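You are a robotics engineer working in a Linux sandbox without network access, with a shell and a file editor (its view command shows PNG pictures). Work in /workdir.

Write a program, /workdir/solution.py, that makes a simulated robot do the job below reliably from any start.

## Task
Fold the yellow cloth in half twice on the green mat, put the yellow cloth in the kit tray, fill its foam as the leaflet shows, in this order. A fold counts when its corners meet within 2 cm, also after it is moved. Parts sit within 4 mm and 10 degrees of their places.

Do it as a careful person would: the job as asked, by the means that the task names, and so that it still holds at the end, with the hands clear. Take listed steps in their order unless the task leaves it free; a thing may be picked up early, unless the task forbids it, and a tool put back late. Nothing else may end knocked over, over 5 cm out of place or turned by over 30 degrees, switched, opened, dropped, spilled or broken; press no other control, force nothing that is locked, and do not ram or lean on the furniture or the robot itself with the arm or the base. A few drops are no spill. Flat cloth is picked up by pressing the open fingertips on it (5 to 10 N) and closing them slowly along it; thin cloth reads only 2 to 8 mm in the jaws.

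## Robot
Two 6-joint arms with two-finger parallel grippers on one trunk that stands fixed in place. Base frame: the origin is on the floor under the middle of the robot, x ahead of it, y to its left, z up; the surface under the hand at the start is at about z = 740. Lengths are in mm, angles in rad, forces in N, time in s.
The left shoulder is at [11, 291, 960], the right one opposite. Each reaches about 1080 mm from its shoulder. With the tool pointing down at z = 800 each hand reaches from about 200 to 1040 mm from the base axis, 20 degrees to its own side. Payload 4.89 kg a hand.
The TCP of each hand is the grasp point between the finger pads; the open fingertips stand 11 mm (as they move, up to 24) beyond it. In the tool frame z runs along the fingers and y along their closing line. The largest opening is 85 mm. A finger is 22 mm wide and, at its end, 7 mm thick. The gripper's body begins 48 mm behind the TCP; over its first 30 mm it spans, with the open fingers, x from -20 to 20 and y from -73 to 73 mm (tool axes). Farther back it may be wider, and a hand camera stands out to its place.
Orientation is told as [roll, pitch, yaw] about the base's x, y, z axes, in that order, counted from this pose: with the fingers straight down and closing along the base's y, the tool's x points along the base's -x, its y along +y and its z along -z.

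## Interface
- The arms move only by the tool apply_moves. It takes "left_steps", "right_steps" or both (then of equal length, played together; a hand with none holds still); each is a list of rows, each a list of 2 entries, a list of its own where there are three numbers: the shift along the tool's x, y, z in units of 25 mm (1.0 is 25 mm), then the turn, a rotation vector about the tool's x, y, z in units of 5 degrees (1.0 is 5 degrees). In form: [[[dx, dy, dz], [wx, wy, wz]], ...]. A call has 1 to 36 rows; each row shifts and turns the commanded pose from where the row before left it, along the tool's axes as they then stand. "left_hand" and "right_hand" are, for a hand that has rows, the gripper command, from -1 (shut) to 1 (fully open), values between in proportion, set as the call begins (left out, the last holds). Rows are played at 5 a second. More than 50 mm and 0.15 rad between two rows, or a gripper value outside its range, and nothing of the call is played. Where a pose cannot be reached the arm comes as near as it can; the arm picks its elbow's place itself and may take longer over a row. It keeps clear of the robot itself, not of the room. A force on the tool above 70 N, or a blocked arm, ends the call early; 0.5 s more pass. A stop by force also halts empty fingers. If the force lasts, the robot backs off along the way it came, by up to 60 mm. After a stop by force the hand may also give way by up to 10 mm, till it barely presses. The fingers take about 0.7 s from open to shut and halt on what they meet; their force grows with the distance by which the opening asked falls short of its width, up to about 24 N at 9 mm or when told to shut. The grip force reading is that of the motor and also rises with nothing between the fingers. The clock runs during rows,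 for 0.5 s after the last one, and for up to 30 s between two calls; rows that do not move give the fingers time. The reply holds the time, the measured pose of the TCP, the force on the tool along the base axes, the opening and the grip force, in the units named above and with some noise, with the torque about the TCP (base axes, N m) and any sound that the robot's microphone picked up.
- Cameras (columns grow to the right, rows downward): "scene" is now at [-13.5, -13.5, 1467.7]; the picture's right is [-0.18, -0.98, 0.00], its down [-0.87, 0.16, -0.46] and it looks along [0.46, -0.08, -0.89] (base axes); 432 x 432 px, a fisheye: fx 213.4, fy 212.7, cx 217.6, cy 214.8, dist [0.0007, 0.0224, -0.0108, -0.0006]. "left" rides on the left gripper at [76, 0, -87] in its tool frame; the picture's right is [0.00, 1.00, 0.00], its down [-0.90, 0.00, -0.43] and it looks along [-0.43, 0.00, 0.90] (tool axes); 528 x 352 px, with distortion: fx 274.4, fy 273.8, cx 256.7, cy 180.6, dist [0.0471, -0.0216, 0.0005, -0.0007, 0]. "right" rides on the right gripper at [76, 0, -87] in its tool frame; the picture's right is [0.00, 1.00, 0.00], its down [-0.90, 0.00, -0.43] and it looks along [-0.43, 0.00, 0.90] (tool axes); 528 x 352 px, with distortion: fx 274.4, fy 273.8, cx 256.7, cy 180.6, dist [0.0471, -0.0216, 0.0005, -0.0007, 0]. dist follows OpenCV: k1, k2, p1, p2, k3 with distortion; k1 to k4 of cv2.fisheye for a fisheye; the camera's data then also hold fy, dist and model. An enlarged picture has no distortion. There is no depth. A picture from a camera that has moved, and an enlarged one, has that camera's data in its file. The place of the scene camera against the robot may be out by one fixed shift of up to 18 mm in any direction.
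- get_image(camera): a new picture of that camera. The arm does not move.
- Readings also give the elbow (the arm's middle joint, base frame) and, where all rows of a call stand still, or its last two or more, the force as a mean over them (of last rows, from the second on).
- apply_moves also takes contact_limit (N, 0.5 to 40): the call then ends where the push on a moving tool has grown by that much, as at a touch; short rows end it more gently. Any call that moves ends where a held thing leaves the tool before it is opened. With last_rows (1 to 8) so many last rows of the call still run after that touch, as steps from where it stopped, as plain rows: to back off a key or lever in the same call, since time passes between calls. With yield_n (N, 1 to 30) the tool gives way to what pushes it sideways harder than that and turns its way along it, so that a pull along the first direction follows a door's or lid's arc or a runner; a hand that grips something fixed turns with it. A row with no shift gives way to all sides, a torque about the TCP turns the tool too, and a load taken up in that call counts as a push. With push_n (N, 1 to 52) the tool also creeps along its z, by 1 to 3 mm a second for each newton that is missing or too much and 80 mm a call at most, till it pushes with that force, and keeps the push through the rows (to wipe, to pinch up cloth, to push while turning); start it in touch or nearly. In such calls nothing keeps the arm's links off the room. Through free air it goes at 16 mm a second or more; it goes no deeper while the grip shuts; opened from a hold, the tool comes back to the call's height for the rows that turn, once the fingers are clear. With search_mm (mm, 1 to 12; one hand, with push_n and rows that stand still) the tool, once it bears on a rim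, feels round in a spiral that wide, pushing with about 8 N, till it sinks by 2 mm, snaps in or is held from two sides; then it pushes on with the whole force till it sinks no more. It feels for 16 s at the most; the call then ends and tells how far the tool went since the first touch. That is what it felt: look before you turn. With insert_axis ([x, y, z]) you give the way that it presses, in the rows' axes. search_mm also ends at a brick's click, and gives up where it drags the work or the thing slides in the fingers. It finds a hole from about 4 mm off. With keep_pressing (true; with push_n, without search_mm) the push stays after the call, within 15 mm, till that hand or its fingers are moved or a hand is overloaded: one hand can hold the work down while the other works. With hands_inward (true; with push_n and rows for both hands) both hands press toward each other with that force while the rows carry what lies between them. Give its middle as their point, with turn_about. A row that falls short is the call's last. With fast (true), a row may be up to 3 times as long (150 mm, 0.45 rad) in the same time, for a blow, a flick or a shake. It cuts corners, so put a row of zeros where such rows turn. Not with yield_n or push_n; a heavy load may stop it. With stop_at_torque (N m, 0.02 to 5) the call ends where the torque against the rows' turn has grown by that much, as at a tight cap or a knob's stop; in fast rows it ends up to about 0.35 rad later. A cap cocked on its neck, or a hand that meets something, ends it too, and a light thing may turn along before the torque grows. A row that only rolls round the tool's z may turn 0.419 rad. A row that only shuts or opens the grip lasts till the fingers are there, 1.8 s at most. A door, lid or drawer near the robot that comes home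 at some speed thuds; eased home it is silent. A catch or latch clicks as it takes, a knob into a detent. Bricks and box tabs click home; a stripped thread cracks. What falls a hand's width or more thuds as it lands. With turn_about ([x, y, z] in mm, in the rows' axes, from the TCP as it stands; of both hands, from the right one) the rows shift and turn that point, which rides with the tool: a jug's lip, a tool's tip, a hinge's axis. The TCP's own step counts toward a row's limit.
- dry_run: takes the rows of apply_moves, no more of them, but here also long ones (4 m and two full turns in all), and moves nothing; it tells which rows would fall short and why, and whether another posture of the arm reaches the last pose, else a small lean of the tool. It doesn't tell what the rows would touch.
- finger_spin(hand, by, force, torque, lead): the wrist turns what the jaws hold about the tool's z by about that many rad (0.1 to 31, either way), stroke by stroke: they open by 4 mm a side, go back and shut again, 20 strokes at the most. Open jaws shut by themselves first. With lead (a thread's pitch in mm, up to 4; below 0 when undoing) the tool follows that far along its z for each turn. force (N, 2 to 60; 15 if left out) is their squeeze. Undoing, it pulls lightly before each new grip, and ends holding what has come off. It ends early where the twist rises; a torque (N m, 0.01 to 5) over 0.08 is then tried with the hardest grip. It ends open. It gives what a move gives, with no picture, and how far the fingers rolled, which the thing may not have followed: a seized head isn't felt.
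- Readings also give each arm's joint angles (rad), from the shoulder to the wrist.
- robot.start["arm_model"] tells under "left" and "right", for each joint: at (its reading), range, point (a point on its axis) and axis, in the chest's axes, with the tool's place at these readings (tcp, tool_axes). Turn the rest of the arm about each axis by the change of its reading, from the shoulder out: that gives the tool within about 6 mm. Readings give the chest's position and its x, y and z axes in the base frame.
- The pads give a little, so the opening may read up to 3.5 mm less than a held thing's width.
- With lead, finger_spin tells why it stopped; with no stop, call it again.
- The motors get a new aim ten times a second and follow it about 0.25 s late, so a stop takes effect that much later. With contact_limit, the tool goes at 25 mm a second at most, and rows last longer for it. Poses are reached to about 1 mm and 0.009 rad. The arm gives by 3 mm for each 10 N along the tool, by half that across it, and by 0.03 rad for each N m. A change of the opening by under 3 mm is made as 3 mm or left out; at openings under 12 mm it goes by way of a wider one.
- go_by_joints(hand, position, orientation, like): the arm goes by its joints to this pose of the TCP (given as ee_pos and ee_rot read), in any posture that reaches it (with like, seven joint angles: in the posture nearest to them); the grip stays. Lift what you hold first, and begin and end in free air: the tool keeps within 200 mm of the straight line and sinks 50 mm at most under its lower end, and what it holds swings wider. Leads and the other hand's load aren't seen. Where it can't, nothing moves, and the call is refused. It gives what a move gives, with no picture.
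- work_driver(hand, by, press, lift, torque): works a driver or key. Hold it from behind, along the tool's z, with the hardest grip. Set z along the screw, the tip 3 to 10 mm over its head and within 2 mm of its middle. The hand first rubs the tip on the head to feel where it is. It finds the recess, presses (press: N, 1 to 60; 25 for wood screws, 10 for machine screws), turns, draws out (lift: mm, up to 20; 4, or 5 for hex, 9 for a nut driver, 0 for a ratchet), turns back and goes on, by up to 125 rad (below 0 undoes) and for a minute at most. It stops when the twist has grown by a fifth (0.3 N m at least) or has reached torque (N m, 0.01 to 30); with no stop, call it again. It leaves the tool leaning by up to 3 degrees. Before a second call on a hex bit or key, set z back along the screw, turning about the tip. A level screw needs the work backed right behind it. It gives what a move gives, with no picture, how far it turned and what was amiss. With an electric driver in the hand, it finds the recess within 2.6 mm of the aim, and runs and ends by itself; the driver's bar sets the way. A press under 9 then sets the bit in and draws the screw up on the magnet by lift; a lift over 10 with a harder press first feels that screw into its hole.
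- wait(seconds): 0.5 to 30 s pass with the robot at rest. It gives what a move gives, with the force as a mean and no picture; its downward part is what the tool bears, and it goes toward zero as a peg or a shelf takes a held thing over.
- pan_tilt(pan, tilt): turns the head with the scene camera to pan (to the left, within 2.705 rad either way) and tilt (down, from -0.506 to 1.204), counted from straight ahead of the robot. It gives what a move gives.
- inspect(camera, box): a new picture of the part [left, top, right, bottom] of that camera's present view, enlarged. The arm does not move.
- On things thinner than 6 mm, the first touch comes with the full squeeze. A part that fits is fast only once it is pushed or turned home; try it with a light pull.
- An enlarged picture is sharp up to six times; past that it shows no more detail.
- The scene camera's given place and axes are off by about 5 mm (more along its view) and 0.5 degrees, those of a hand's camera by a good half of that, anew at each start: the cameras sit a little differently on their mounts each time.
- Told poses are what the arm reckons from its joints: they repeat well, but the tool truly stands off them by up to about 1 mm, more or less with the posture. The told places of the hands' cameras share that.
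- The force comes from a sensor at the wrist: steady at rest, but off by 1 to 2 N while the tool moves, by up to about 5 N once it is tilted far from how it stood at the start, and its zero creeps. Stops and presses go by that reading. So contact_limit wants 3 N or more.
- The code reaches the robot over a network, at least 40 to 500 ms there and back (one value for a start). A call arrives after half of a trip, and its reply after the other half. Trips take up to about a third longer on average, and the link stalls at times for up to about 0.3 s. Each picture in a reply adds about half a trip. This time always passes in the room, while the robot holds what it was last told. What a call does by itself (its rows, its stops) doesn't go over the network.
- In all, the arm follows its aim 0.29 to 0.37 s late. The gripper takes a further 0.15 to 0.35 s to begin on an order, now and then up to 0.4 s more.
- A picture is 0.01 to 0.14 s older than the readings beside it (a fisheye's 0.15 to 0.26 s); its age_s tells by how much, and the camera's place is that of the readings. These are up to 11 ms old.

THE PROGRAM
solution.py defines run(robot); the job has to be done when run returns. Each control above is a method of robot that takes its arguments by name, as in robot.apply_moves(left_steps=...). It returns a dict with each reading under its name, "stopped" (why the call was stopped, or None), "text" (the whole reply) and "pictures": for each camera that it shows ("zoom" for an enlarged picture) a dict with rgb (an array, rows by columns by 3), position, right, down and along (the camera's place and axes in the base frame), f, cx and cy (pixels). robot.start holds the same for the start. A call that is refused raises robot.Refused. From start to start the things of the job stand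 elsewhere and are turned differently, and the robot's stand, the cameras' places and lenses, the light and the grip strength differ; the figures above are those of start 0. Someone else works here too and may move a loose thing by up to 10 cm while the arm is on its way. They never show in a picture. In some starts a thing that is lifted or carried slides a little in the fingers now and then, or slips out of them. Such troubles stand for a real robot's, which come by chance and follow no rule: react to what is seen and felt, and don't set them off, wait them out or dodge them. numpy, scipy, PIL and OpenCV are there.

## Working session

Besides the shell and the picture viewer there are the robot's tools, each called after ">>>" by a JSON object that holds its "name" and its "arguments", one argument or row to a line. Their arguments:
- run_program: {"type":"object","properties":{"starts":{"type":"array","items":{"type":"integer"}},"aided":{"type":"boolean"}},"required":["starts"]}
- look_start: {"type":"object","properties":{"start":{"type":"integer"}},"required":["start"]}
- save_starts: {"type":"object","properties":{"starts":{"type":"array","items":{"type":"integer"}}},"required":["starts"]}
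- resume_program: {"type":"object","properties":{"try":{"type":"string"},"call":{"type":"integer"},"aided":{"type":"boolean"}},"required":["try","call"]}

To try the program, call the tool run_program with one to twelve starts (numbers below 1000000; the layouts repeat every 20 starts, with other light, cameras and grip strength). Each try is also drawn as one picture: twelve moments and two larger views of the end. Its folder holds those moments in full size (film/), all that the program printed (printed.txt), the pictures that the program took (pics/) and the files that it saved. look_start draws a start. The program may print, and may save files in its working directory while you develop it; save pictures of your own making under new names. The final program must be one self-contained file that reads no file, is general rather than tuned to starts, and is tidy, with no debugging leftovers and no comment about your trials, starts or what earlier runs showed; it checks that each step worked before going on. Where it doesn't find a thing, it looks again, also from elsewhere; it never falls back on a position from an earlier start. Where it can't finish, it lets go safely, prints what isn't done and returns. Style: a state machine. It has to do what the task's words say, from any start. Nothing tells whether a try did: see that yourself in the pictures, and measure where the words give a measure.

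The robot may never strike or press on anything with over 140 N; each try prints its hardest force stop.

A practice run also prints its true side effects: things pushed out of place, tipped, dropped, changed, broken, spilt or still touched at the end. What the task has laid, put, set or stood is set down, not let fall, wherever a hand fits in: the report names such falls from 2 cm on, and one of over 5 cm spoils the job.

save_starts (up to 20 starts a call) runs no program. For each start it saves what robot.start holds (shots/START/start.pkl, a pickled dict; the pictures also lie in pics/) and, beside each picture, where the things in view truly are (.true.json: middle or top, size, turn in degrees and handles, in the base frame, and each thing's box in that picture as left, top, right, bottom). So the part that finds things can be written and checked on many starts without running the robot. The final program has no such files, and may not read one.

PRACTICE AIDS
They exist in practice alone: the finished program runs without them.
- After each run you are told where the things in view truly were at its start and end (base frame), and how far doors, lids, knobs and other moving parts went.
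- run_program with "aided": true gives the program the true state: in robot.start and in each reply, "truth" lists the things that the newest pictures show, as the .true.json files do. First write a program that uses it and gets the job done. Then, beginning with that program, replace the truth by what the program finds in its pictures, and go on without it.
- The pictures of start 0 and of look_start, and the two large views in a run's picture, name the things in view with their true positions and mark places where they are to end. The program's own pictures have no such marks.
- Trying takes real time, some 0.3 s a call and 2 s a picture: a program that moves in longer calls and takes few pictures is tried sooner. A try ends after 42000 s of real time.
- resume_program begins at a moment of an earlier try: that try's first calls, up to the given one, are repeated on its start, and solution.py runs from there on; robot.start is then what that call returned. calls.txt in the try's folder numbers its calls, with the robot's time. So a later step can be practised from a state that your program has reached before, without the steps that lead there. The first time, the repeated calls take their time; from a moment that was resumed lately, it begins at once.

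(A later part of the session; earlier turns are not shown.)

```bash
cd /workdir && cat src/30_eyes.py src/40_cloth.py
```

```text
# ----------------------------------------------------------------- cameras

def project(picture, points):
    """Pixels of base-frame points."""
    ray = np.asarray(points, float) - picture["position"]
    depth = ray @ picture["along"]
    ahead = depth > 1
    depth = np.where(ahead, depth, 1.0)
    x, y = ray @ picture["right"] / depth, ray @ picture["down"] / depth
    if picture.get("model") == "fisheye":
        radius = np.hypot(x, y) + 1e-9
        angle = np.arctan(radius)
        gain = angle * np.polyval([*picture["dist"][::-1], 1.0], angle ** 2) / radius
        x, y = x * gain, y * gain
    elif "dist" in picture:
        k1, k2, p1, p2, k3 = picture["dist"]
        r2 = np.minimum(x * x + y * y, 2.0)
        gain = np.polyval([k3, k2, k1, 1.0], r2)
        x, y = (x * gain + 2 * p1 * x * y + p2 * (r2 + 2 * x * x),
                y * gain + p1 * (r2 + 2 * y * y) + 2 * p2 * x * y)
    column = np.where(ahead, picture["cx"] + picture["f"] * x, -1e4)
    return np.stack([column, picture["cy"] + picture.get("fy", picture["f"]) * y], -1)


def sample(picture, points):
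    """The colours that a picture shows at a grid of base-frame points, and which of them it shows at all."""
    pixels = project(picture, points).astype(np.float32)
    height, width = picture["rgb"].shape[:2]
    seen = ((pixels >= 0) & (pixels <= (width - 1, height - 1))).all(-1)
    if "fingers" in picture:
        aside, below = picture["fingers"] * picture["f"]
        seen &= (np.abs(pixels[..., 0] - picture["cx"]) < aside) | (pixels[..., 1] - picture["cy"] < below)
    return cv2.remap(picture["rgb"].astype(np.float32), pixels, None, cv2.INTER_LINEAR), seen


class Plan:
    """A picture redrawn to scale on a level plane: rows run along x, columns along y."""

    def __init__(self, picture, centre, half, z, step=1.0):
        self.step = step
        self.origin = np.asarray(centre[:2], float) - half
        line = np.arange(int(2 * half / step) + 1) * step
        grid = np.broadcast_arrays(self.origin[0] + line[:, None], self.origin[1] + line[None, :], z)
        self.rgb, self.seen = sample(picture, np.stack(grid, -1))

    def points(self, cells):
        """Base-frame x, y of (column, row) cells."""
        return self.origin + np.asarray(cells, float).reshape(-1, 2)[:, ::-1] * self.step

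    def outlines(self, mask, least_area):
        """Outlines of a mask's patches, the largest first."""
        contours, _ = cv2.findContours(mask.astype(np.uint8), cv2.RETR_EXTERNAL, cv2.CHAIN_APPROX_NONE)
        outlines = sorted(map(self.points, contours), key=area, reverse=True)
        return [outline for outline in outlines if area(outline) > least_area]


def channels(rgb, blur=1.0):
    return cv2.split(cv2.GaussianBlur(rgb.astype(np.float32), (0, 0), blur) + 1)


def yellow(rgb):
    r, g, b = channels(rgb)
    return (r > 0.85 * g) & (r < 1.55 * g) & (b < 0.66 * g) & (g > 25)


def mat_green(rgb):
    r, g, b = channels(rgb, 2.0)
    return (g > 1.3 * r) & (g > 1.05 * b) & (g > 25)


def tray_dark(rgb):
    r, g, b = channels(rgb, 2.0)
    dark = (g < 0.6 * np.percentile(g, 90)) & (g > 2) & (np.maximum(g, b) < 1.45 * r)
    return cv2.morphologyEx(np.uint8(dark & ~mat_green(rgb)), cv2.MORPH_OPEN, cv2.getStructuringElement(cv2.MORPH_ELLIPSE, (75, 75)))


class Eyes:
    """Pictures, those of the hand cameras corrected for how each sits on its mount."""

    CAMERA = vec(76, 0, -87 - TIP)      # from the fingertips, in the tool's axes
    SIGHT = unit(vec(-0.26, 0, 0.97))   # the middle of what it sees past the fingers
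    FINGERS = vec(0.33, 0.15)           # open, they hide what is farther aside and down, in focal lengths

    def __init__(self, robot, arms):
        self.robot, self.arms = robot, arms
        self.mount = {hand: np.zeros(6) for hand in HANDS}

    @staticmethod
    def view_axes(picture):
        return np.stack([picture[key] for key in ("right", "down", "along")], 1)

    def corrected(self, picture, mount):
        axes = self.view_axes(picture)
        right, down, along = (axes @ Rotation.from_rotvec(mount[3:], degrees=True).as_matrix()).T
        return dict(picture, position=picture["position"] + axes @ mount[:3], right=right, down=down, along=along)

    def picture(self, hand):
        return self.corrected(self.robot.get_image(camera=hand)["pictures"][hand], self.mount[hand])

    def look(self, hand, point, distance, yaw=0.0, slant=0.0):
        """A picture of a point from as near that slant as the hand gets, with the other hand away."""
        for lean, toward in product(range(0, 50, 5), ((self.arms.body.base[hand] - point)[:2], heading(90))):
            axes = leaned(tool(yaw, 15 - slant), toward, lean)
            tip = point - axes @ (self.CAMERA + distance * self.SIGHT)
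            tip[2] = max(tip[2], HOVER)
            if self.arms.can_stand(hand, tip, axes):
                break
        self.arms.travel({**self.arms.PARK, hand: (tip, axes)}, FULL_OPEN)
        self.arms.rest([hand], 1)
        return dict(self.picture(hand), fingers=self.FINGERS)

    def survey(self, colour, least_area, near=(700, 0)):
        """The middle of the nearest patch of a colour on the table, found with the head camera."""
        self.arms.travel(self.arms.PARK)
        for pan, tilt in ((0.0, 0.9), (0.5, 0.8), (-0.5, 0.8)):
            self.robot.pan_tilt(pan=pan, tilt=tilt)
            plan = Plan(self.robot.get_image(camera="scene")["pictures"]["scene"], vec(700, 0), 520, MAT, 2.0)
            middles = [centroid(cv2.convexHull(np.float32(outline))) for outline in plan.outlines(colour(plan.rgb), least_area)]
            if middles:
                return min(middles, key=lambda middle: norm(middle - near))
        raise StepFailed(f"nothing {colour.__name__.replace('_', ' ')} is in sight")

    def find_mat(self, place):
        for shift in (vec(0, 0), vec(-40, 40), vec(40, -40)):
            plan = Plan(self.look("left", at(place + shift, MAT), 430), place, 360, MAT, 2.0)
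            patches = plan.outlines(mat_green(plan.rgb), 3000)
            if patches:
                mat, size = box(np.concatenate(patches))
                if size.min() > 1.2 * CLOTH:
                    return mat
        raise StepFailed("the mat's edges are not in sight")

    def calibrate(self, hand, spot):
        """Find the mount's error that makes the mat's lines agree in pictures from several sides."""
        self.mount[hand] = np.zeros(6)
        views = []
        for yaw, pitch, height in ((-120, 0, 110), (-60, 20, 210), (0, -10, 110), (60, 10, 130)):
            pose = at(spot, MAT + height), tool(SIDE[hand] * yaw, pitch)
            self.arms.travel({**self.arms.PARK, hand: pose}, 0, MAT + 110 if views else CLEAR)
            self.arms.rest([hand], 1)
            picture = self.picture(hand)
            plan = Plan(picture, spot, 220, MAT, 0.5)
            views.append((picture, plan.points(self.crossings(plan))))

        def on_mat(picture, points, mount):
            new = self.corrected(picture, mount)
            rays = np.insert(points, 2, MAT, 1) - picture["position"]
            rays = rays @ self.view_axes(picture) @ self.view_axes(new).T
            return (new["position"] + rays * (MAT - new["position"][2]) / rays[:, 2:])[:, :2]

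        pairs = [(i, j, np.argwhere(np.linalg.norm(views[i][1][:, None] - views[j][1], axis=2) < 22))
                 for i in range(len(views)) for j in range(i)]

        def misfit(mount):
            points = [on_mat(*view, mount) for view in views]
            errors = [points[i][match[:, 0]] - points[j][match[:, 1]] for i, j, match in pairs]
            return np.concatenate([np.concatenate(errors).ravel(), mount[:3] / 15, mount[3:] / 1.5])

        fit = least_squares(misfit, least_squares(misfit, np.zeros(6), loss="soft_l1").x, loss="cauchy", f_scale=0.3)
        DEV("calibrate", hand, fit.x.round(2).tolist(), len(fit.fun), np.sum(np.abs(fit.fun) < 0.5), np.median(np.abs(fit.fun)).round(3))
        if np.sum(np.abs(fit.fun) < 0.5) < 40:
            raise StepFailed(f"the {hand} camera sees too little of the mat")
        self.mount[hand] = fit.x

    @staticmethod
    def crossings(plan):
        """The cells where the mat's lines cross."""
        grey = np.log(plan.rgb.sum(2) + 10)
        lines = cv2.GaussianBlur(grey, (0, 0), 3)
        xx, xy, yy = (cv2.Sobel(lines, cv2.CV_32F, 2 - order, order) for order in range(3))
        peak = -(xx + yy) / 2 - np.hypot((xx - yy) / 2, xy)
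        on_mat = cv2.erode(mat_green(plan.rgb).astype(np.uint8), np.ones((31, 31)), borderValue=0) > 0
        tops = (peak == cv2.dilate(peak, np.ones((81, 81)))) & on_mat
        cells = []
        for row, column in np.argwhere(tops & (peak > 0.4 * np.max(peak[tops], initial=0))):
            near = lines[row - 1:row + 2, column - 1:column + 2]
            slope = vec(near[1, 2] - near[1, 0], near[2, 1] - near[0, 1]) / 2
            bend = vec(near[1, 2] + near[1, 0], near[2, 1] + near[0, 1]) - 2 * near[1, 1]
            cells.append(vec(column, row) - slope / bend)
        return cells


# ------------------------------------------------------------------- cloth

class Pair:
    """Both hands side by side on the cloth; its frame lies midway between them."""

    def __init__(self, left, right, splay=0.0, yaws=(-90.0, 90.0)):
        self.frame = Frame((left + right) / 2, bearing(left - right) - 90)
        self.half = norm(left - right) / 2
        self.splay = dict(zip(HANDS, np.broadcast_to(splay, 2)))
        self.yaws = dict(zip(HANDS, yaws))

    def poses(self, frame, height, lean=0.0):
        """The hands about a frame, at a height over the mat, the wrists leaned back."""
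        poses = {}
        for hand in HANDS:
            axes = leaned(tool(frame.yaw + self.yaws[hand]), SIDE[hand] * frame.left, self.splay[hand])
            poses[hand] = at(frame.point(0, SIDE[hand] * self.half), MAT + height), leaned(axes, -frame.ahead, lean)
        return poses

    def along(self, frame, stations):
        """The path through stations (ahead of a frame, height, lean)."""
        return [self.poses(frame.moved(ahead), height, lean) for ahead, height, lean in stations]

    def toward(self, goal, share):
        """A frame part of the way from the pair's own to another one."""
        start = self.frame
        return Frame(start.origin + share * (goal.origin - start.origin), start.yaw + share * wrap(goal.yaw - start.yaw))

    def carried(self, goal, heights, leans):
        """The path to another frame, with the heights and leans spread evenly along it."""
        return [self.poses(self.toward(goal, share), *(np.interp(share, np.linspace(0, 1, len(values)), values)
                                                       for values in (heights, leans))) for share in np.linspace(0, 1, 9)]


def edge_point(outline, frame, left=0.0):
    """Where the outline ends straight ahead of a frame, so far to the left."""
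    local = frame.local(outline)
    near = local[np.abs(local[:, 1] - left) < 6]
    if not len(near):
        raise StepFailed("the cloth has an odd shape")
    return frame.point(near[:, 0].max(), left)


def edge_direction(outline, corner, inward):
    """The way the outline runs from a corner, to the side that leads more inward."""
    start = np.roll(outline, -np.argmin(np.linalg.norm(outline - corner, axis=1)), 0)
    ways = [unit(side[np.argmax(np.linalg.norm(side - corner, axis=1) > 60)] - corner) for side in (start, start[::-1])]
    return max(ways, key=lambda way: way @ inward)


class Cloth:
    """Opening, folding and stowing the cloth."""

    PRESS = 3.5
    FLAP = 48.0         # a pleat this far from the hem falls open again by its weight
    INSET = 13.0        # of a pinch from the side
    HELD = 0.8          # the jaws read more than this with cloth in them

    def __init__(self, arms, eyes, mat):
        self.arms, self.eyes, self.mat = arms, eyes, mat
        self.home = Frame((min(mat.origin[0] - 40, 710), max(mat.origin[1] - 75, 20)), mat.yaw)
        self.place = mat.origin
        self.outline = None
        self.wanted = {}
        self.trail = mat.ahead      # the side that trailed when it was last laid, and so lies open

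    def look(self, distance=420.0, thickness=2.0):
        for _ in range(4):
            picture = self.eyes.look("left", at(self.place, MAT), distance)
            plan = Plan(picture, self.place, 260, MAT + thickness)
            outlines = plan.outlines(yellow(plan.rgb), 5000)
            if not outlines:
                self.place = self.eyes.survey(yellow, 5000)
                continue
            aim, self.place, self.outline = self.place, centroid(outlines[0]), outlines[0]
            if norm(self.place - aim) < 45:
                DEV("look", round(area(self.outline)), box(self.outline)[1].round(), box(self.outline)[0].yaw, TRUE())
                SAVE(plan, "look")
                return
        raise StepFailed("the cloth is not in full view")

    def check_hold(self, hands=HANDS):
        if not all(self.HELD < self.arms.width(hand) < 14 for hand in hands):
            raise StepFailed("the cloth is not in the fingers")

    def bear(self, hands, opening, next_opening):
        """Close the fingertips a little and even out their press on the cloth; tells how far off it is then."""
        def excess(hand):
            return self.arms.force(hand)[2] - self.wanted[hand]

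        growth = drawn_back(opening) - drawn_back(next_opening)
        self.arms.nudge({hand: (growth + excess(hand) / STIFFNESS) * UP for hand in hands}, next_opening)
        return max(abs(excess(hand)) for hand in hands)

    def press(self, poses, opening, force=PRESS, height=MAT + 110):
        """Set the open fingertips on the cloth."""
        self.arms.travel({hand: (tip + 30 * UP, axes) for hand, (tip, axes) in poses.items()}, opening, height)
        self.arms.rest(poses, 2)
        self.wanted.update({hand: self.arms.force(hand)[2] + force for hand in poses})
        self.arms.follow([{hand: (tip - drawn_back(opening) * UP, axes) for hand, (tip, axes) in poses.items()}], speed=100)
        if not any(self.bear(poses, opening, opening) < 1 for _ in range(14)):
            raise StepFailed("the fingertips do not rest on the cloth")
        DEV("  pressed", {h: round(self.arms.tip(h)[2] - MAT + drawn_back(opening), 1) for h in poses})

    def tighten(self, hands):
        """Jaws that have halted on loose cloth squeeze fully only on a new order."""
        slack = [hand for hand in hands if self.arms.squeeze(hand) < 15]
        if slack:
            self.arms.rest(slack, 1, 3.1)
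            self.arms.rest(slack, 1, 0)

    def shut(self, hands):
        self.arms.rest(hands, 1, 0)
        self.tighten(hands)

    def close(self, hands, opening):
        """Close the pressed fingertips step by step; tells which hands caught nothing."""
        openings = [*np.linspace(opening, 14, round((opening - 14) / 9) + 1), 0]
        for before, after in zip(openings, openings[1:]):
            self.bear(hands, before, after)
        self.tighten(hands)
        DEV("  take", {h: (self.arms.width(h), self.arms.squeeze(h)) for h in hands}, TRUE())
        return [hand for hand in hands if self.arms.width(hand) < self.HELD]

    def pinch(self, poses, openings, force=PRESS, height=MAT + 110):
        """Pinch up the top layer; a hand that misses tries the next opening."""
        for opening in openings:
            self.press(poses, opening, force, height)
            poses = {hand: poses[hand] for hand in self.close(poses, opening)}
            if not poses:
                return
        raise StepFailed("the fingers did not catch the cloth")

    def let_go(self, hands=HANDS):
        """Open the jaws at once, so that the pleat in them springs out, and leave upward."""
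        self.arms.rest(hands, 5, 70)
        self.arms.shift(hands, 50 * UP, speed=120)

    def set_down(self):
        """Lay whatever the fingers still hold on the mat, trailing, and let it go."""
        hands = [hand for hand in HANDS if self.HELD < self.arms.width(hand) < 14]
        if hands:
            middle = np.mean([self.arms.tip(hand) for hand in hands], 0)
            onward = 1 if middle[0] < self.home.origin[0] else -1
            self.arms.shift(HANDS, at(self.home.point(110 * onward, 0), MAT + 25) - middle, speed=120)
            self.place, self.trail = self.home.origin, -onward * self.home.ahead
        self.let_go()

    def corners(self, outward, fan=45.0):
        return [extreme(self.outline, heading(outward + turn)) for turn in (fan, -fan)]

    def draw_near(self):
        """Drag the cloth by its near end toward the robot, till both hands reach its far end."""
        way = unit(vec(200, 0) - self.place)
        near = self.outline[self.outline @ way > (self.outline @ way).max() - 70].mean(0) - 8 * way
        ends = list(zip(HANDS, self.corners(0)))
        pull = next((pull for pull in range(0, 250, 10)
                     if all(self.arms.body.reaches(hand, at(end + pull * way, MAT + 130), tool()) for hand, end in ends)), 250) + 40
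        self.pinch({"left": (at(near, MAT + 8), tool())}, (60, 70, 80))
        self.arms.follow([{"left": (at(near + run * way, MAT + 17), tool())} for run in (0, pull)], speed=140)
        self.let_go(["left"])
        self.place, self.trail = self.place + pull * way, -way

    def open_end(self):
        """The middle of the edge that trailed, facing outward, and that edge's length."""
        left, right = self.corners(box(self.outline, bearing(self.trail))[0].yaw)
        return Frame((left + right) / 2, bearing(left - right) - 90), norm(left - right)

    def lies_open(self):
        """Whether the cloth lies at its full width; the tuck at the end that was held falls out later."""
        end, length = self.open_end()
        ahead, left = end.local(self.outline).T
        if length < CLOTH - 12 or ahead.max() > 9 or ahead.min() > -0.75 * CLOTH:
            return False
        DEV("  widths", length, [round(np.ptp(left[np.abs(ahead + share * CLOTH) < 3])) for share in (0.1, 0.25, 0.5, 0.7)])
        return all(abs(np.ptp(left[np.abs(ahead + share * CLOTH) < 3]) - CLOTH) < 6 for share in (0.25, 0.5, 0.7))

    def lift_plans(self, corners):
        """Ways to take two corners and hang the cloth over the mat: (grips, pair, direction to lay it, path)."""
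        for ends, yaws in product(sorted((corners, corners[::-1]), key=lambda ends: -ends[0][1]),
                                  ((-90, 90), (90, 90), (-90, -90))):
            inward = unit(self.place - (ends[0] + ends[1]) / 2)
            sides = [edge_direction(self.outline, corner, inward) for corner in ends]
            spots = [corner + self.FLAP * side + self.INSET * left_of(side) * np.sign(left_of(side) @ (self.place - corner))
                     for corner, side in zip(ends, sides)]
            pair = Pair(*spots, np.interp(norm(spots[0] - spots[1]), (80, 180), (14, 0)), yaws)
            onward = -np.sign(pair.frame.ahead @ inward)
            grips = {hand: (at(spot, MAT + 4), leaned(tool(bearing(-onward * side) + pair.yaws[hand]),
                                                      SIDE[hand] * pair.frame.left, pair.splay[hand]))
                     for hand, spot, side in zip(HANDS, spots, sides)}
            start = {hand: (tip + 60 * UP, axes) for hand, (tip, axes) in grips.items()}
            pair.frame = pair.frame.moved(-40 * onward)
            path = pair.carried(self.home.moved(-150 * onward), (120, 215, 275, 290), (0, 0 if onward > 0 else 22))
            if self.arms.body.gap(start) > 2 * self.arms.LEAST_GAP and self.arms.can_follow(path, start, 10):
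                yield grips, pair, onward, path

    def shake_out(self, crosswise=False):
        """Lift the cloth by the ends of its fullest edge, let it hang taut and lay it down trailing."""
        yaw = box(self.outline, bearing(self.trail))[0].yaw
        edges = [self.corners(yaw + turn, 50) for turn in (0, 90, -90, 180)]
        if not crosswise:
            edges = edges[:1]
        else:
            edges.sort(key=lambda edge: abs(norm(np.subtract(*edge)) - CLOTH))
        plan = next((plan for edge in edges for plan in self.lift_plans(edge)), None)
        if plan is None:
            return self.draw_near()
        grips, pair, onward, path = plan
        DEV("  edges", [round(norm(np.subtract(*e))) for e in edges], [g[0] for g in grips.values()], pair.yaws)
        self.pinch(grips, (50, 56, 62))
        self.arms.follow(path)
        hang, lean = self.home.moved(-150 * onward), 0 if onward > 0 else 22
        pair.half, pair.splay = 145, dict.fromkeys(HANDS, 0)
        self.arms.follow([pair.poses(hang, 290, lean)], speed=20, contact_limit=3)
        pair.half = norm(self.arms.tip("left") - self.arms.tip("right")) / 2 - 1
        DEV("  gap", round(2 * pair.half + 2), onward, [self.arms.width(h) for h in HANDS], TRUE())
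        self.arms.follow([pair.poses(hang.moved(onward * run), height, lean if height > 180 else 0) for run, height in
                          ((-15, 255), (30, 212), (160, 75), (220, 24), (250, 10))], speed=150)
        self.arms.rest(HANDS, 4, 26)
        self.arms.follow([pair.poses(hang.moved(onward * run), height) for run, height in ((295, 16), (295, 60))], speed=90)
        self.place, self.trail = self.home.origin, -onward * self.home.ahead

    def spread(self):
        for _ in range(7):
            self.look()
            if self.lies_open():
                return
            try:
                self.shake_out()
            except HoldLost as e:
                DEV("LOST", e)
                self.set_down()
        raise StepFailed("the cloth does not lie open")

    def lay_folded(self, pair, goal):
        """Lift the pinched line till both halves hang together, lay them down trailing and leave the fold at the goal."""
        self.arms.follow([pair.poses(pair.frame, 20), pair.poses(pair.frame, 175, 10)], speed=110)
        self.arms.follow(pair.carried(goal.moved(235), (175, 147), (10, 30)), speed=150)
        self.arms.rest(HANDS, 2)
        DEV("  hangs", [self.arms.width(h) for h in HANDS], self.arms.tip("right"), TRUE())
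        self.check_hold()
        self.arms.follow(pair.along(goal, ((230, 137, 30), (180, 128, 30), (140, 118, 30), (100, 106, 30), (75, 92, 30),
                                           (45, 60, 30), (27, 25, 28), (16, 10, 25), (0, 8, 22))), speed=90)
        self.arms.rest(HANDS, 1, 20)
        self.arms.follow(pair.along(goal, ((-28, 60, 22), (-40, 120, 0))), speed=100)
        self.place, self.trail = goal.point(60, 0), goal.ahead

    def fold_once(self):
        middles = [self.open_end()[0].moved(-CLOTH / 2, 0, turn) for turn in (90, -90)]
        ends = [edge_point(self.outline, middle) - 12 * middle.ahead for middle in middles]
        pair = Pair(*sorted(ends, key=lambda end: -end[1]), yaws=(90, 90))
        self.pinch(pair.poses(pair.frame, 2), (39, 42, 45), 5)
        self.lay_folded(pair, Frame((self.mat.origin[0] - 42, max(self.mat.origin[1], 180)), self.mat.yaw - 90))
        self.look(thickness=3)

    def fold_twice(self):
        """A pinch takes what both fingertips bear on, so at the open edge the top layer is slid back to bare the lower."""
        middle = self.open_end()[0]
        hems, fold = edge_point(self.outline, middle), edge_point(self.outline, middle.moved(0, 0, 180))
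        out, axes = middle.ahead, tool(middle.yaw + 180)
        self.arms.travel(self.arms.PARK)
        self.press({"right": (at(hems - 14 * out, MAT + 3), axes)}, 39, 4)
        self.arms.nudge({"right": at(-17 * out, 0)})
        self.arms.follow([{"right": (at(hems - inset * out, MAT + 25), axes)} for inset in (31, 10)])
        SHOT("bare")
        pair = Pair(fold + 22 * out, hems - 13.7 * out, splay=(0, 14))
        poses = pair.poses(pair.frame, 2)
        poses["right"][0][2] += 2.7
        self.pinch(poses, (40, 42, 44), 6)
        SHOT("inner")
        self.lay_folded(pair, Frame((self.mat.origin[0] - 145, max(self.mat.origin[1] - 120, 20)), self.mat.yaw))
        self.look(300, 8)

    def stow(self, bay):
        """Scoop the folded cloth up by its second fold and draw it over the foam into the tray."""
        frame = box(self.outline, bearing(-self.trail))[0]
        right, left = (frame.local(corner)[1] for corner in self.corners(frame.yaw, 60))
        pair = Pair(edge_point(self.outline, frame, left + 19), edge_point(self.outline, frame, right - 14), (9, -5))
        opening = 32
        poses = {hand: (tip + opening / 2 * axes[:, 1] * np.sign(axes[2, 1]), axes)
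                 for hand, (tip, axes) in pair.poses(pair.frame.moved(-10), 6.2, 35).items()}
        self.arms.travel({hand: (tip + 30 * UP, axes) for hand, (tip, axes) in poses.items()}, opening, MAT + 110)
        self.arms.follow([poses], speed=60)
        self.arms.shift(HANDS, at(15 * pair.frame.ahead, 0), speed=25)
        self.shut(HANDS)
        SHOT("shut")
        DEV("  shut", [self.arms.width(h) for h in HANDS], TRUE())
        self.check_hold()
        lift = pair.poses(pair.frame.moved(30), 50, 30)
        pair.frame = pair.frame.moved(80)
        self.arms.follow([lift, *pair.carried(bay.moved(170), (170, 195, 195, 178), (20, 40))], speed=120)
        self.arms.rest(HANDS, 2)
        DEV("  hangs", [self.arms.width(h) for h in HANDS], self.arms.tip("right"), TRUE())
        self.arms.follow(pair.along(bay, ((170, 163, 40), (130, 153, 40), (98, 138, 38), (65, 108, 35), (0, 50, 25),
                                          (-35, 24, 12), (-50, 9, 4), (-64, 8, 0))), speed=70)
        DEV("  laid", [self.arms.force(h) for h in HANDS], TRUE())
        self.arms.rest(HANDS, 1, 18)
        self.arms.shift(HANDS, 50 * UP, speed=60)
        self.place, self.trail = bay.origin, bay.ahead
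        self.look(300, 8)
```

```bash
cd /workdir && cat dev/wrap.py dev/x.py dev/j2.py dev/u1.py dev/see.sh dev/cl.sh; cat sim/model.py
```

```text
# ---- dev wrapper
import sys as _sys, os as _os, time as _time, pickle as _pickle, traceback as _tb
np.set_printoptions(precision=1,suppress=True,linewidth=200,legacy='1.25')
_LOG=None; _RES=None; SPY=None
def LOG(*a):
    print(*a,file=_LOG,flush=True)
def DEV(*a):
    a=[round(float(v),1) if isinstance(v,float) and abs(v)>1 else v for v in a]
    if SPY is None: return print(*a)
    print(SPY.n,*a,file=_RES,flush=True); LOG('##',*a)
def TRUE():
    C=SPY.corners()
    return f"{C.astype(int).tolist()} top {SPY.truth['yellow cloth']['top_z']:.0f} sp {max(norm(p-q) for p in C for q in C):.0f}".replace(', ',',') if len(C) else ''
class Spy:
    def __init__(s,r):
        s._r=r; s.start=dict(r.start); s.Refused=r.Refused; s.n=0; s.t0=_time.time(); s.truth={}; s._t(r.start); s.hist=[]; s.time=0
        if 'arm_model' not in s.start or 'left_ee_pos' not in s.start:
            s.start=dict(s.wait(seconds=0.5)); s.start['arm_model']=_pickle.load(open('/workdir/shots/0/start.pkl','rb'))['arm_model']
    def _t(s,r):
        for t in r.get('truth') or []: s.truth[t['name']+('_top' if 'top' in t else '')]=t
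    def corners(s):
        return np.array(s.truth['yellow cloth']['own_corners']) if 'yellow cloth' in s.truth else np.zeros((0,3))
    def __getattr__(s,name):
        def call(**kw):
            st=[f.name for f in _tb.extract_stack()[:-1] if f.name not in('play','follow','go','shift','rest','run','_run','<module>','call','_run_code','_run_module_as_main','main')][-3:]
            r=getattr(s._r,name)(**kw); s.n+=1; s._t(r); s.time=r.get('time',s.time)
            o={k:(len(v) if k.endswith('steps') else (round(v,2) if isinstance(v,float) else v)) for k,v in kw.items()}
            line=f"{s.n} t={s.time} r={_time.time()-s.t0:.0f} {'>'.join(st)} {name if name!='apply_moves' else ''} {str(o).replace(chr(39),'')}"
            for h in HANDS:
                if h+'_steps' in kw and h+'_ee_pos' in r:
                    line+=f"\n     {h[0]} {r[h+'_ee_pos']} {np.degrees(r[h+'_ee_rot'])} F{r[h+'_contact_force']} w{r[h+'_width']} g{r[h+'_grasp_force']}"
            if r.get('stopped'): line+='\n     STOP '+r['stopped'][:160]
            for l in r['text'].split('\n'):
                if 'sound' in l or 'heard' in l or 'reach' in l or 'search' in l or name=='dry_run': line+='\n     '+l
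            if name=='apply_moves' and r.get('truth') and len(s.corners()): line+="\n     C "+TRUE()
            LOG(line)
            for p in r.get('pictures',{}).values():
                _pickle.dump(dict(pic=p,truth=dict(s.truth),reading=s.hist[-1] if s.hist else None,where=st),open(f'p{s.n:03d}.pkl','wb'))
            if 'left_ee_pos' in r: s.hist=[{k:v for k,v in r.items() if k!='pictures'}]
            return r
        return call
def SAVE(plan,name,marks=()):
    if SPY is None: return
    o=np.clip(plan.rgb,0,255).astype(np.uint8).copy()
    for ms,col in((SPY.corners(),(255,0,0)),(marks,(0,0,255))):
        for q in ms: cv2.circle(o,tuple(int(round(v)) for v in ((np.array(q[:2])-plan.origin)/plan.step)[::-1]),5,col,2)
    cv2.imwrite(f'o{SPY.n:03d}_{name}.png',o[::-1,::-1,::-1])
SHOTS=[]
def SHOT(name):
    for h in SHOTS:
        r=SPY.inspect(camera=h,box=[137,160,377,310]); cv2.imwrite(f'o{SPY.n:03d}_{name}.png',r['pictures']['zoom']['rgb'][::-1,::-1,::-1])
_run=run
def run(robot):
    global _LOG,_RES,SPY
    _LOG=open('log.txt','w'); _RES=open('res.txt','w'); SPY=Spy(robot); LOG(_os.getcwd())
    try: _run(SPY)
    except StepFailed as e: DEV('FAILED',e)
def TRUTH(p):
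    t=SPY.truth.get(p.name); return f"T{t['centre']} {t['yaw']} {t['tilt']}".replace('.0','') if t else ''
def RUN(): return int(_os.path.basename(_os.getcwd())[:3])
def zs(robot,h,name,box=[157,170,357,290]):
    r=robot.inspect(camera=h,box=box); cv2.imwrite(f'o{SPY.n:03d}_{name}.png',r['pictures']['zoom']['rgb'][::-1,::-1,::-1])
def snap(robot,p,name,half=35):
    q=project(robot.get_image(camera='scene')['pictures']['scene'],p)
    r=robot.inspect(camera='scene',box=[int(q[0]-half),int(q[1]-half*.7),int(q[0]+half),int(q[1]+half*.7)])
    cv2.imwrite(f'o{SPY.n:03d}_{name}.png',r['pictures']['zoom']['rgb'][...,::-1])
def setup(robot,src=None):
    import glob
    a=Arms(robot); a.reading=robot.wait(seconds=0.5); e=Eyes(robot,a); s=int(_os.getcwd().split('start')[-1])
    f=sorted(glob.glob(f'/workdir/runs/*_start{s}/mount.pkl'))
    if f: e.mount=_pickle.load(open(f[-1],'rb'))
    robot.get_image(camera='scene'); bay=vec(*SPY.truth['kit tray_top']['top'][:2])
    c=Cloth(a,e,Frame(bay+[95,370],0)); c.place=vec(*SPY.truth['yellow cloth']['centre'][:2])
    return a,e,c,Frame(bay,0),s
def run(robot):
    arms=Arms(robot); eyes=Eyes(robot,arms); s=int(_os.getcwd().split('start')[-1]); SHOTS.append('right')
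    import glob
    if 'kit tray_top' not in SPY.truth: arms.travel(arms.PARK); robot.pan_tilt(pan=0,tilt=0.9); robot.get_image(camera='scene')
    bay=vec(*SPY.truth['kit tray_top']['top'][:2]); m=bay+[95,370]
    f=sorted(glob.glob(f'/workdir/runs/*_start{s}/mount.pkl'))
    if f: eyes.mount=_pickle.load(open(f[-1],'rb'))
    else: eyes.calibrate('left',m+vec(-90,-50)); _pickle.dump(eyes.mount,open('mount.pkl','wb'))
    c=Cloth(arms,eyes,Frame(m,0)); c.place=vec(*SPY.truth['yellow cloth']['centre'][:2])
    def apart(k): C=SPY.corners(); return max(sorted(norm(p-q) for q in C)[k] for p in C)
    c.spread(); c.fold_once(); DEV('FOLD1',apart(1))
    if apart(1)>30: return
    c.fold_twice(); DEV('FOLD2',apart(3))
    if apart(3)>60: return
    c.stow(Frame(bay,0)); DEV('STOW',apart(3))
def run(robot):
    a,e,c,bay,s=setup(robot); c.trail=vec(-1,0); c.look()
    middles=[c.open_end()[0].moved(-CLOTH/2,0,t) for t in (90,-90)]
    pair=Pair(*sorted([edge_point(c.outline,m)-12*m.ahead for m in middles],key=lambda p:-p[1]),yaws=(90,90))
    c.pinch(pair.poses(pair.frame,2),(39,42,45),5); goal=Frame((c.mat.origin[0]-145,c.mat.origin[1]-50),0)
    a.follow([pair.poses(pair.frame,20),pair.poses(pair.frame,175,10)],speed=110); a.follow(pair.carried(goal.moved(235),(175,147),(10,30)),speed=150); a.rest(HANDS,2)
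    a.follow(pair.along(goal,((230,137,30),(180,128,30),(140,118,30),(100,106,30),(75,92,30),(45,60,30),(27,25,32),(16,11,35),(0,9,35))),speed=90)
    a.rest(['right'],1,20); a.shift(['right'],vec(-35,0,50),speed=100); a.travel({'right':a.PARK['right']}); P=at(goal.point(60,0),MAT+40); snap(robot,P,'once',55); DEV('once',TRUE())
    path=[{'left':(at(goal.point(0,pair.half*np.cos(u)),MAT+9+128*np.sin(u)+5*u/np.pi),leaned(tool(90-np.degrees(u)),-goal.ahead,35+25*np.sin(u)))} for u in np.linspace(0,np.pi,13)]
    for k in (slice(0,4),slice(4,7),slice(7,10),slice(10,13)):
        a.follow(path[k],speed=110); snap(robot,P,'turn',55); DEV('turn',a.width('left'),TRUE())
    a.rest(['left'],1,16); a.shift(['left'],vec(-35,0,30),speed=60); c.place=goal.point(60,-75); c.look(300,8)
#!/bin/bash
# usage: see.sh cols width [how many runs]
date +%H:%M; f=""
for n in $(ls runs | cut -d_ -f1 | uniq | tail -${3:-1}); do cat runs/${n}_*/res.txt | grep -v pressed; grep -hi "reach\|STOP\|sound" runs/${n}_*/log.txt | cut -c1-160; f="$f $(ls runs/${n}_*/o*.png | grep -v o00[0-5]_look)"; done
python3 dev/mont.py $1 $2 $f
#!/bin/bash
# compact cloth log from the last flat look on
n=${1:-$(ls runs | tail -1 | cut -d_ -f1)}
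for d in $(ls -d runs/${n}_* | sort -V); do echo "== ${d#runs/} lifts $(grep -c ' gap ' $d/res.txt)"; k=$(grep -n " gap " $d/res.txt | tail -1 | cut -d: -f1); tail -n +$((k+1)) $d/res.txt | grep -v "pressed\|widths\|laid" | sed -e "s/'left': //; s/'right': //; s/\],\[/ /g; s/,7\([4-9][0-9]\)/,\1/g; s/ top 7/ t/; s/\] \[[0-9. -]*\] /] /" | tr -d "[]{}()" | tr -s ' ' | cut -c1-110; done
# my own stand-in: cloth + two floating grippers, same apply_moves interface as the robot
import mujoco, time, warnings
warnings.simplefilter('ignore'); np.set_printoptions(legacy='1.25')
N=21
def xml(P):
    hands=''
    for h in HANDS:
        f=''.join(f'''<body name="{h}{s}"><joint name="{h}{s}" type="slide" axis="0 {s} 0" damping="60" armature="0.1"/><inertial pos="0 0 0" mass="0.05" diaginertia="1e-5 1e-5 1e-5"/>
          <geom class="pad" type="box" size="0.011 0.0035 0.019" pos="0 {s*0.0035} -0.019"/>
          <geom class="pad" type="box" size="0.0135 0.005 0.016" pos="0 {s*0.014} -0.040" euler="{s*30} 0 0"/></body>''' for s in (1,-1))
        j=''.join(f'<joint name="{h}{a}" type="slide" axis="{v}" damping="{2*np.sqrt(k)}"/>' for a,v,k in (('x','1 0 0',6600),('y','0 1 0',6600),('z','0 0 1',3300)))
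        j+=''.join(f'<joint name="{h}r{a}" axis="{v}" damping="1.1"/>' for a,v in (('x','1 0 0'),('y','0 1 0'),('z','0 0 1')))
        hands+=f'<body name="{h}" gravcomp="1.1111">{j}<inertial pos="0 0 0" mass="0.9" diaginertia="0.01 0.01 0.01"/><body quat="0 0 1 0">{f}</body></body>'
    act=''.join(f'<position joint="{h}{a}" kp="{k}"/>' for h in HANDS for a,k in (('x',6600),('y',6600),('z',3300),('rx',33),('ry',33),('rz',33)))
    act+=''.join(f'<position joint="{h}1" kp="10000" forcerange="-{2*P["grip"]} 50"/>' for h in HANDS)
    eq=''.join(f'<joint joint1="{h}1" joint2="{h}-1" solref="0.004 1" solimp="0.99 0.999 0.001"/>' for h in HANDS)
    eq=''.join(f'<connect body1="v{i}" body2="{h}" anchor="0 0 0" active="false" solref="0.004 1" solimp="0.99 0.99 0.001"/>' for h in HANDS for i in range(N*N))+eq
    mx,my=P['mat']; bx,by=(mx-95)/1e3,(my-370)/1e3
    tray=[(0,0,.742,.1,.1,.002),(-.0975,0,.755,.0025,.1,.015),(0,.0975,.755,.1,.0025,.015),(0,-.0975,.755,.1,.0025,.015),(.1475,0,.755,.0525,.1,.015)]
    tray=''.join(f'<geom type="box" pos="{bx+x} {by+y} {z}" size="{a} {b} {c}"/>' for x,y,z,a,b,c in tray[1:])
    el=f'<elasticity young="{P["young"]}" poisson="0" thickness="0.001" damping="{P["edamp"]}" elastic2d="bend"/>' if P['young'] else ''
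    def flex(name,i0,j0,n,inner):
        ids=[(i0+i)*N+j0+j for i in range(n+1) for j in range(n+1)]; m=n+1
        e=[v for i in range(n) for j in range(n) for k in [i*m+j] for v in (k,k+m,k+1,k+m,k+m+1,k+1)]
        return f'<flex name="{name}" dim="2" radius="0.0012" body="{" ".join(f"v{k}" for k in ids)}" element="{" ".join(map(str,e))}">{inner}</flex>'
    verts=''.join(f'<body name="v{i*N+j}" pos="{mx/1e3-0.19+0.015*i} {my/1e3-0.225+0.015*j} 0.7452"><joint type="slide" axis="1 0 0"/><joint type="slide" axis="0 1 0"/><joint type="slide" axis="0 0 1"/><geom class="v" mass="{P["mass"]/N/N}"/></body>' for i in range(N) for j in range(N))
    n=P['patch']; fl=flex('c',0,0,N-1,el+'<contact contype="0" conaffinity="0" selfcollide="none" internal="false"/>')
    fl+=''.join(flex(f'p{i}_{j}',i,j,n,f'<edge damping="1e-12"/><contact condim="3" friction="{P["mu"]}" solref="{P["cref"]}" solimp="{P["cimp"]}" selfcollide="{P["self"]}" internal="false"/>') for i in range(0,N-1,n) for j in range(0,N-1,n))
    return f'''<mujoco><option timestep="{P['dt']}" integrator="{P['integ']}" solver="{P['solver']}" iterations="{P['iters']}" tolerance="{P['tol']}" cone="{P['cone']}" impratio="{P['imp']}" jacobian="sparse" ccd_iterations="12" ccd_tolerance="1e-5"/><size memory="100M"/><statistic meaninertia="1e-4"/>
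    <default><geom friction="{P['mu_mat']}" solref="{P['pref']}" solimp="{P['padimp']}" priority="1" contype="0" conaffinity="1"/><default class="pad"><geom friction="{P['mu_pad']}" contype="2" conaffinity="3"/></default><default class="v"><geom size="0.0012" contype="4" conaffinity="0"/></default></default>
    <worldbody><geom type="plane" pos="0 0 0.744" size="2 2 1" conaffinity="6"/><body mocap="true">{tray}</body>{hands}{verts}</worldbody><deformable>{fl}</deformable>
    <equality>{eq}<flex flex="c" solref="{P['eref']}" solimp="{P['eimp']}"/></equality><actuator>{act}</actuator></mujoco>'''
DEF=dict(c=20,yld=55,hdamp=4e-8,patch=5,pref='0.004 1',mat=(725,80),dt=0.002,integ='Euler',solver='CG',iters=300,tol=1e-4,cone='elliptic',imp=1,mu_mat=1.0,mu_pad=1.1,mu=1.0,young=0,edamp=0,mass=0.03,grip=4,
         eref='0.004 1',eimp='0.95 0.99 0.001',cref='0.005 1',cimp='0.95 0.99 0.001',padimp='0.99 0.999 0.001',self='auto',damp=6e-5,arm=0)
class Sim:
    class Refused(Exception): pass
    def __init__(s,**kw):
        s.P=P={**DEF,**kw}; s.m=m=mujoco.MjModel.from_xml_string(xml(P)); m.dof_damping[16:]=P['damp']; m.dof_armature[16:]=P['arm']; s.d=mujoco.MjData(m); mujoco.mj_setConst(m,s.d)
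        s.start=load('/workdir/shots/0/start.pkl'); s.start.pop('pictures'); s.body=Body(s.start)
        s.pose={h:(Arms.PARK[h][0]-TIP*Arms.PARK[h][1][:,2],Arms.PARK[h][1]) for h in HANDS}; s.want=dict.fromkeys(HANDS,85.); s.aim=dict(s.want); s.hook=None
        if P['c']: s.hinges()
        s.jump(); s.start.update(s.read())
    def hinges(s):
        E={}; H=[]
        for t in s.m.flex_elem.reshape(-1,3)[:800]:
            for a,b,c in (t,np.roll(t,1),np.roll(t,2)):
                if (b,a) in E: H.append((a,b,c,E[b,a]))
                E[a,b]=c
        H=np.array(H).T; s.H=H; s.extra=np.zeros(H.shape[1]); s.theta=None; P=s.P; dt=P['dt']
        k=P['mass']*9.81/0.09*(P['c']/1e3)**3; y=np.radians(P['yld']); idx=(H.ravel()[None]*3+np.arange(3)[:,None]).ravel()
        def cr(a,b): return np.array([a[1]*b[2]-a[2]*b[1],a[2]*b[0]-a[0]*b[2],a[0]*b[1]-a[1]*b[0]])
        X0=s.m.body_pos[-N*N:]
        def hook(s):
            X=(X0+s.d.qpos[16:].reshape(-1,3)).T; a=X[:,H[0]]; e=X[:,H[1]]-a; p=X[:,H[2]]-a; q=X[:,H[3]]-a
            n1=cr(e,p); n2=cr(q,e); l2=(e*e).sum(0); l=np.sqrt(l2)
            th=np.arctan2(l*(n1*q).sum(0),(n1*n2).sum(0))
            if s.theta is None: s.theta=s.extra+wrap(th-s.extra,2*np.pi)
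            dth=wrap(th-s.theta,2*np.pi); s.theta=th=s.theta+dth
            s.extra=np.clip(s.extra,th-y,th+y); M=-k*(th-s.extra)-P['hdamp']*dth/dt
            g1=n1*(M*l/(n1*n1).sum(0)); g2=n2*(M*l/(n2*n2).sum(0)); u=(p*e).sum(0)/l2; v=(q*e).sum(0)/l2
            F=np.concatenate([-(1-u)*g1-(1-v)*g2,-u*g1-v*g2,g1,g2],1)
            s.d.qfrc_applied[16:]=np.bincount(idx,F.ravel(),3*N*N)
        s.hook=hook
    def clamp(s,h,on):
        k=HANDS.index(h); b=s.m.body(h).id; sl=slice(k*N*N,(k+1)*N*N)
        if on and s.d.eq_active[sl].any(): return
        L=(s.V()/1e3-s.d.xpos[b])@s.d.xmat[b].reshape(3,3); s.m.eq_data[sl,3:6]=L
        s.d.eq_active[sl]=on&(abs(L[:,0])<0.0125)&(abs(L[:,1])<s.width(h)/2e3+5e-4)&(L[:,2]>-0.001)&(L[:,2]<0.038)
    def q(s,h,pose=None):
        p,A=pose or s.pose[h]; k=HANDS.index(h); e=Rotation.from_matrix(A@TOOL_DOWN).as_euler('XYZ'); e[2]=s.d.ctrl[6*k+5]+wrap(e[2]-s.d.ctrl[6*k+5],2*np.pi)
        return np.r_[(p+(TIP-drawn_back(s.width(h)))*A[:,2])/1e3,e]
    def width(s,h): return 2e3*s.d.qpos[8*HANDS.index(h)+6]
    def jump(s):
        for k,h in enumerate(HANDS):
            s.aim[h]=s.want[h]; s.d.qpos[8*k+6:8*k+8]=s.d.ctrl[12+k]=s.want[h]/2e3; s.d.qpos[8*k:8*k+6]=s.d.ctrl[6*k:6*k+6]=s.q(h)
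        s.d.qvel[:16]=0; mujoco.mj_forward(s.m,s.d)
    def V(s): return s.d.flexvert_xpos[:N*N]*1e3
    def put(s,V):
        s.d.qpos[16:]=0; mujoco.mj_forward(s.m,s.d); s.d.qpos[16:]=(V/1e3-s.d.flexvert_xpos[:N*N]).ravel(); s.d.qvel[:]=0; mujoco.mj_forward(s.m,s.d)
    def corners(s): return s.V()[[N-1,0,N*N-N,N*N-1]]
    def read(s):
        r=dict(stopped=None,text='',time=s.d.time)
        for k,h in enumerate(HANDS):
            q=s.d.qpos[8*k:8*k+6]; R=Rotation.from_euler('XYZ',q[3:]); A=R.as_matrix()@TOOL_DOWN
            r[h+'_ee_pos']=q[:3]*1e3-(TIP-drawn_back(s.width(h)))*A[:,2]; r[h+'_ee_rot']=R.as_euler('xyz'); r[h+'_width']=round(s.width(h),1)*(s.width(h)>4 or s.d.eq_active[k*N*N:(k+1)*N*N].any())
            r[h+'_contact_force']=-s.d.actuator_force[6*k:6*k+3]; r[h+'_grasp_force']=24
        return r
    def advance(s,old,T=ROW_TIME):
        n=round(T/0.01)
        for i in range(n):
            for k,h in enumerate(HANDS):
                if i==0 or abs(s.aim[h]-s.want[h])>1e-9: old[h+'q']=s.q(h,old[h]); old[h+'n']=s.q(h)
                s.d.ctrl[6*k:6*k+6]=old[h+'q']+(i+1)/n*(old[h+'n']-old[h+'q'])
                s.aim[h]+=np.clip(max(s.want[h],3.6)-s.aim[h],-1.2,1.2); s.d.ctrl[12+k]=s.aim[h]/2e3
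            if s.hook:
                for _ in range(round(0.01/s.P['dt'])): s.hook(s); mujoco.mj_step(s.m,s.d)
            else: mujoco.mj_step(s.m,s.d,round(0.01/s.P['dt']))
    def settle(s,T): s.advance(dict(s.pose),T)
    def away(s):
        V=s.V(); return all(np.linalg.norm(V-(p+TIP*A[:,2]),axis=1).min()>75 or (p+TIP*A[:,2])[2]>V[:,2].max()+18 for p,A in s.pose.values())
    def apply_moves(s,**kw):
        hs=[h for h in HANDS if h+'_steps' in kw]; n=len(kw[hs[0]+'_steps']); r0=s.read(); moved=False
        for h in hs:
            if h+'_hand' in kw: s.want[h]=(kw[h+'_hand']+1)/2*85
            if s.want[h]>4: s.clamp(h,False)
        for i in range(n):
            old=dict(s.pose); free=s.away() and np.abs(s.d.qvel[16:]).mean()<0.002
            for h in hs:
                d,w=map(np.array,kw[h+'_steps'][i]); p,A=s.pose[h]; s.pose[h]=(p+A@d*25,A@Rotation.from_rotvec(w*5,degrees=True).as_matrix())
            if free and s.away(): s.jump(); moved=False
            else: s.advance(old); moved=True
        if moved:
            s.settle(0.1)
            while any(abs(s.aim[h]-max(s.want[h],3.6))>1e-6 for h in hs): s.settle(0.1)
        for h in hs:
            if kw.get(h+'_hand')==-1:
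                for _ in range(8):
                    w=s.width(h); s.settle(0.1)
                    if w-s.width(h)<0.3: break
                s.clamp(h,True); s.d.ctrl[12+HANDS.index(h)]=s.width(h)/2e3; s.aim[h]=s.want[h]=min(s.width(h),3.9)
        return s.read()
    def state(s): return dict(act=s.d.eq_active.copy(),eq=s.m.eq_data.copy(),qpos=s.d.qpos.copy(),ctrl=s.d.ctrl.copy(),pose=dict(s.pose),want=dict(s.want),aim=dict(s.aim),extra=getattr(s,'extra',np.zeros(0)).copy())
    def restore(s,t):
        s.d.eq_active[:]=t['act']; s.m.eq_data[:]=t['eq']; s.d.qpos[:]=t['qpos']; s.d.ctrl[:]=t['ctrl']; s.d.qvel[:]=0; s.pose=dict(t['pose']); s.want=dict(t['want']); s.aim=dict(t['aim']); s.extra=t['extra'].copy(); s.theta=None; mujoco.mj_forward(s.m,s.d)
    def draw(s,az=-60,el=30,centre=None,span=None,size=(400,300),label=''):
        V=s.V(); T=s.m.flex_elem.reshape(-1,3)[:800]; c=(V.min(0)+V.max(0))/2 if centre is None else np.asarray(centre,float)
        e=at(heading(az)*np.cos(np.radians(el)),np.sin(np.radians(el))); r=at(heading(az+90),0); u=np.cross(e,r); B=np.stack([r,-u,e],1)
        polys=[(V[t],None) for t in T]
        for g in range(s.m.ngeom):
            if s.m.geom_size[g][0]==0.011 and np.linalg.norm(V-s.d.geom_xpos[g]*1e3,axis=1).min()<70:
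                R=s.d.geom_xmat[g].reshape(3,3)*s.m.geom_size[g]*1e3; o=s.d.geom_xpos[g]*1e3
                for a in range(3):
                    b,d=(a+1)%3,(a+2)%3
                    for sg,i,j in product((1,-1),(-1,-.5,0,.5),(-1,-.5,0,.5)): polys.append((np.array([o+sg*R[:,a]+(i+x)*R[:,b]+(j+y)*R[:,d] for x,y in ((0,0),(.5,0),(.5,.5),(0,.5))]),(90,90,100)))
        k=2*(size[0]/span if span else 0.88*min(np.array(size)/np.ptp((V-c)@B,axis=0)[:2])); im=np.full((2*size[1],2*size[0],3),(40,100,75),np.uint8); L=unit(e+0.7*u+0.5*r)
        Z=np.full(im.shape[:2],-1e9)
        for p,col in polys:
            n=unit(np.cross(p[1]-p[0],p[2]-p[0])); cl=np.array(col or ((240,205,50) if n@e>0 else (240,140,60)))*(0.35+0.65*abs(n@L))
            w=(p-c)@B*k; q=w[:,:2]+size; lo=np.maximum(q.min(0).astype(int),0); hi=np.minimum(q.max(0).astype(int)+2,2*np.array(size))
            if (hi<=lo).any(): continue
            m=np.zeros((hi-lo)[::-1],np.uint8); qq=np.int32((q-lo)*8); cv2.fillConvexPoly(m,qq,10,8,3)
            if col is None: cv2.polylines(m,[qq],True,8,1,8,3)
            yy,xx=np.nonzero(m); v=m[yy,xx]; yy+=lo[1]; xx+=lo[0]; nb=n@B
            z=np.clip(w[0,2]-(nb[0]*(xx-q[0,0])+nb[1]*(yy-q[0,1]))/(nb[2]+1e-9),w[:,2].min(),w[:,2].max()); ok=z>Z[yy,xx]
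            Z[yy[ok],xx[ok]]=z[ok]; im[yy[ok],xx[ok]]=v[ok,None]/10*cl
        G=V.reshape(N,N,3)
        for line in (G[0],G[-1],G[:,0],G[:,-1]):
            w=(np.stack([np.interp(np.linspace(0,N-1,2000),range(N),line[:,i]) for i in range(3)],1)-c)@B*k
            for x,y,z in w:
                x,y=int(x+size[0]),int(y+size[1])
                if 0<=x<im.shape[1] and 0<=y<im.shape[0] and z>Z[y,x]-0.8*k: im[y-1:y+2,x-1:x+2]=(120,20,20)
        im=cv2.resize(im,size,interpolation=cv2.INTER_AREA); cv2.putText(im,label,(3,12),0,0.4,(255,255,255)); return im
    def outline(s):
        V=s.V(); o=V[:,:2].min(0)-10; im=np.zeros((600,600),np.uint8)
        for t in s.m.flex_elem.reshape(-1,3)[:800]: cv2.fillConvexPoly(im,np.int32((V[t,:2]-o)*8),1,8,3)
        c=max(cv2.findContours(cv2.dilate(im,np.ones((3,3))),cv2.RETR_EXTERNAL,cv2.CHAIN_APPROX_NONE)[0],key=len)
        return c.reshape(-1,2)+o
def spread_of(C,k=3): return max(sorted(norm(p-q) for q in C)[k] for p in C)
def TRUE():
    C=S.corners(); return f"{(C-[0,0,700]).astype(int).tolist()} top {S.V()[:,2].max():.0f} sp {spread_of(C,1):.0f}/{spread_of(C):.0f}".replace(', ',',').replace('],[',' ')
def setup(**kw):
    global S
    S=Sim(**kw); a=Arms(S); c=Cloth(a,None,Frame(S.P['mat'],0))
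    def look(*x,**k):
        a.travel(a.PARK,85); S.settle(0.3); c.outline=S.outline(); c.place=centroid(c.outline); DEV('look',box(c.outline)[1].round(),TRUE())
    c.look=look; c.HELD=0.7; return S,a,c
```

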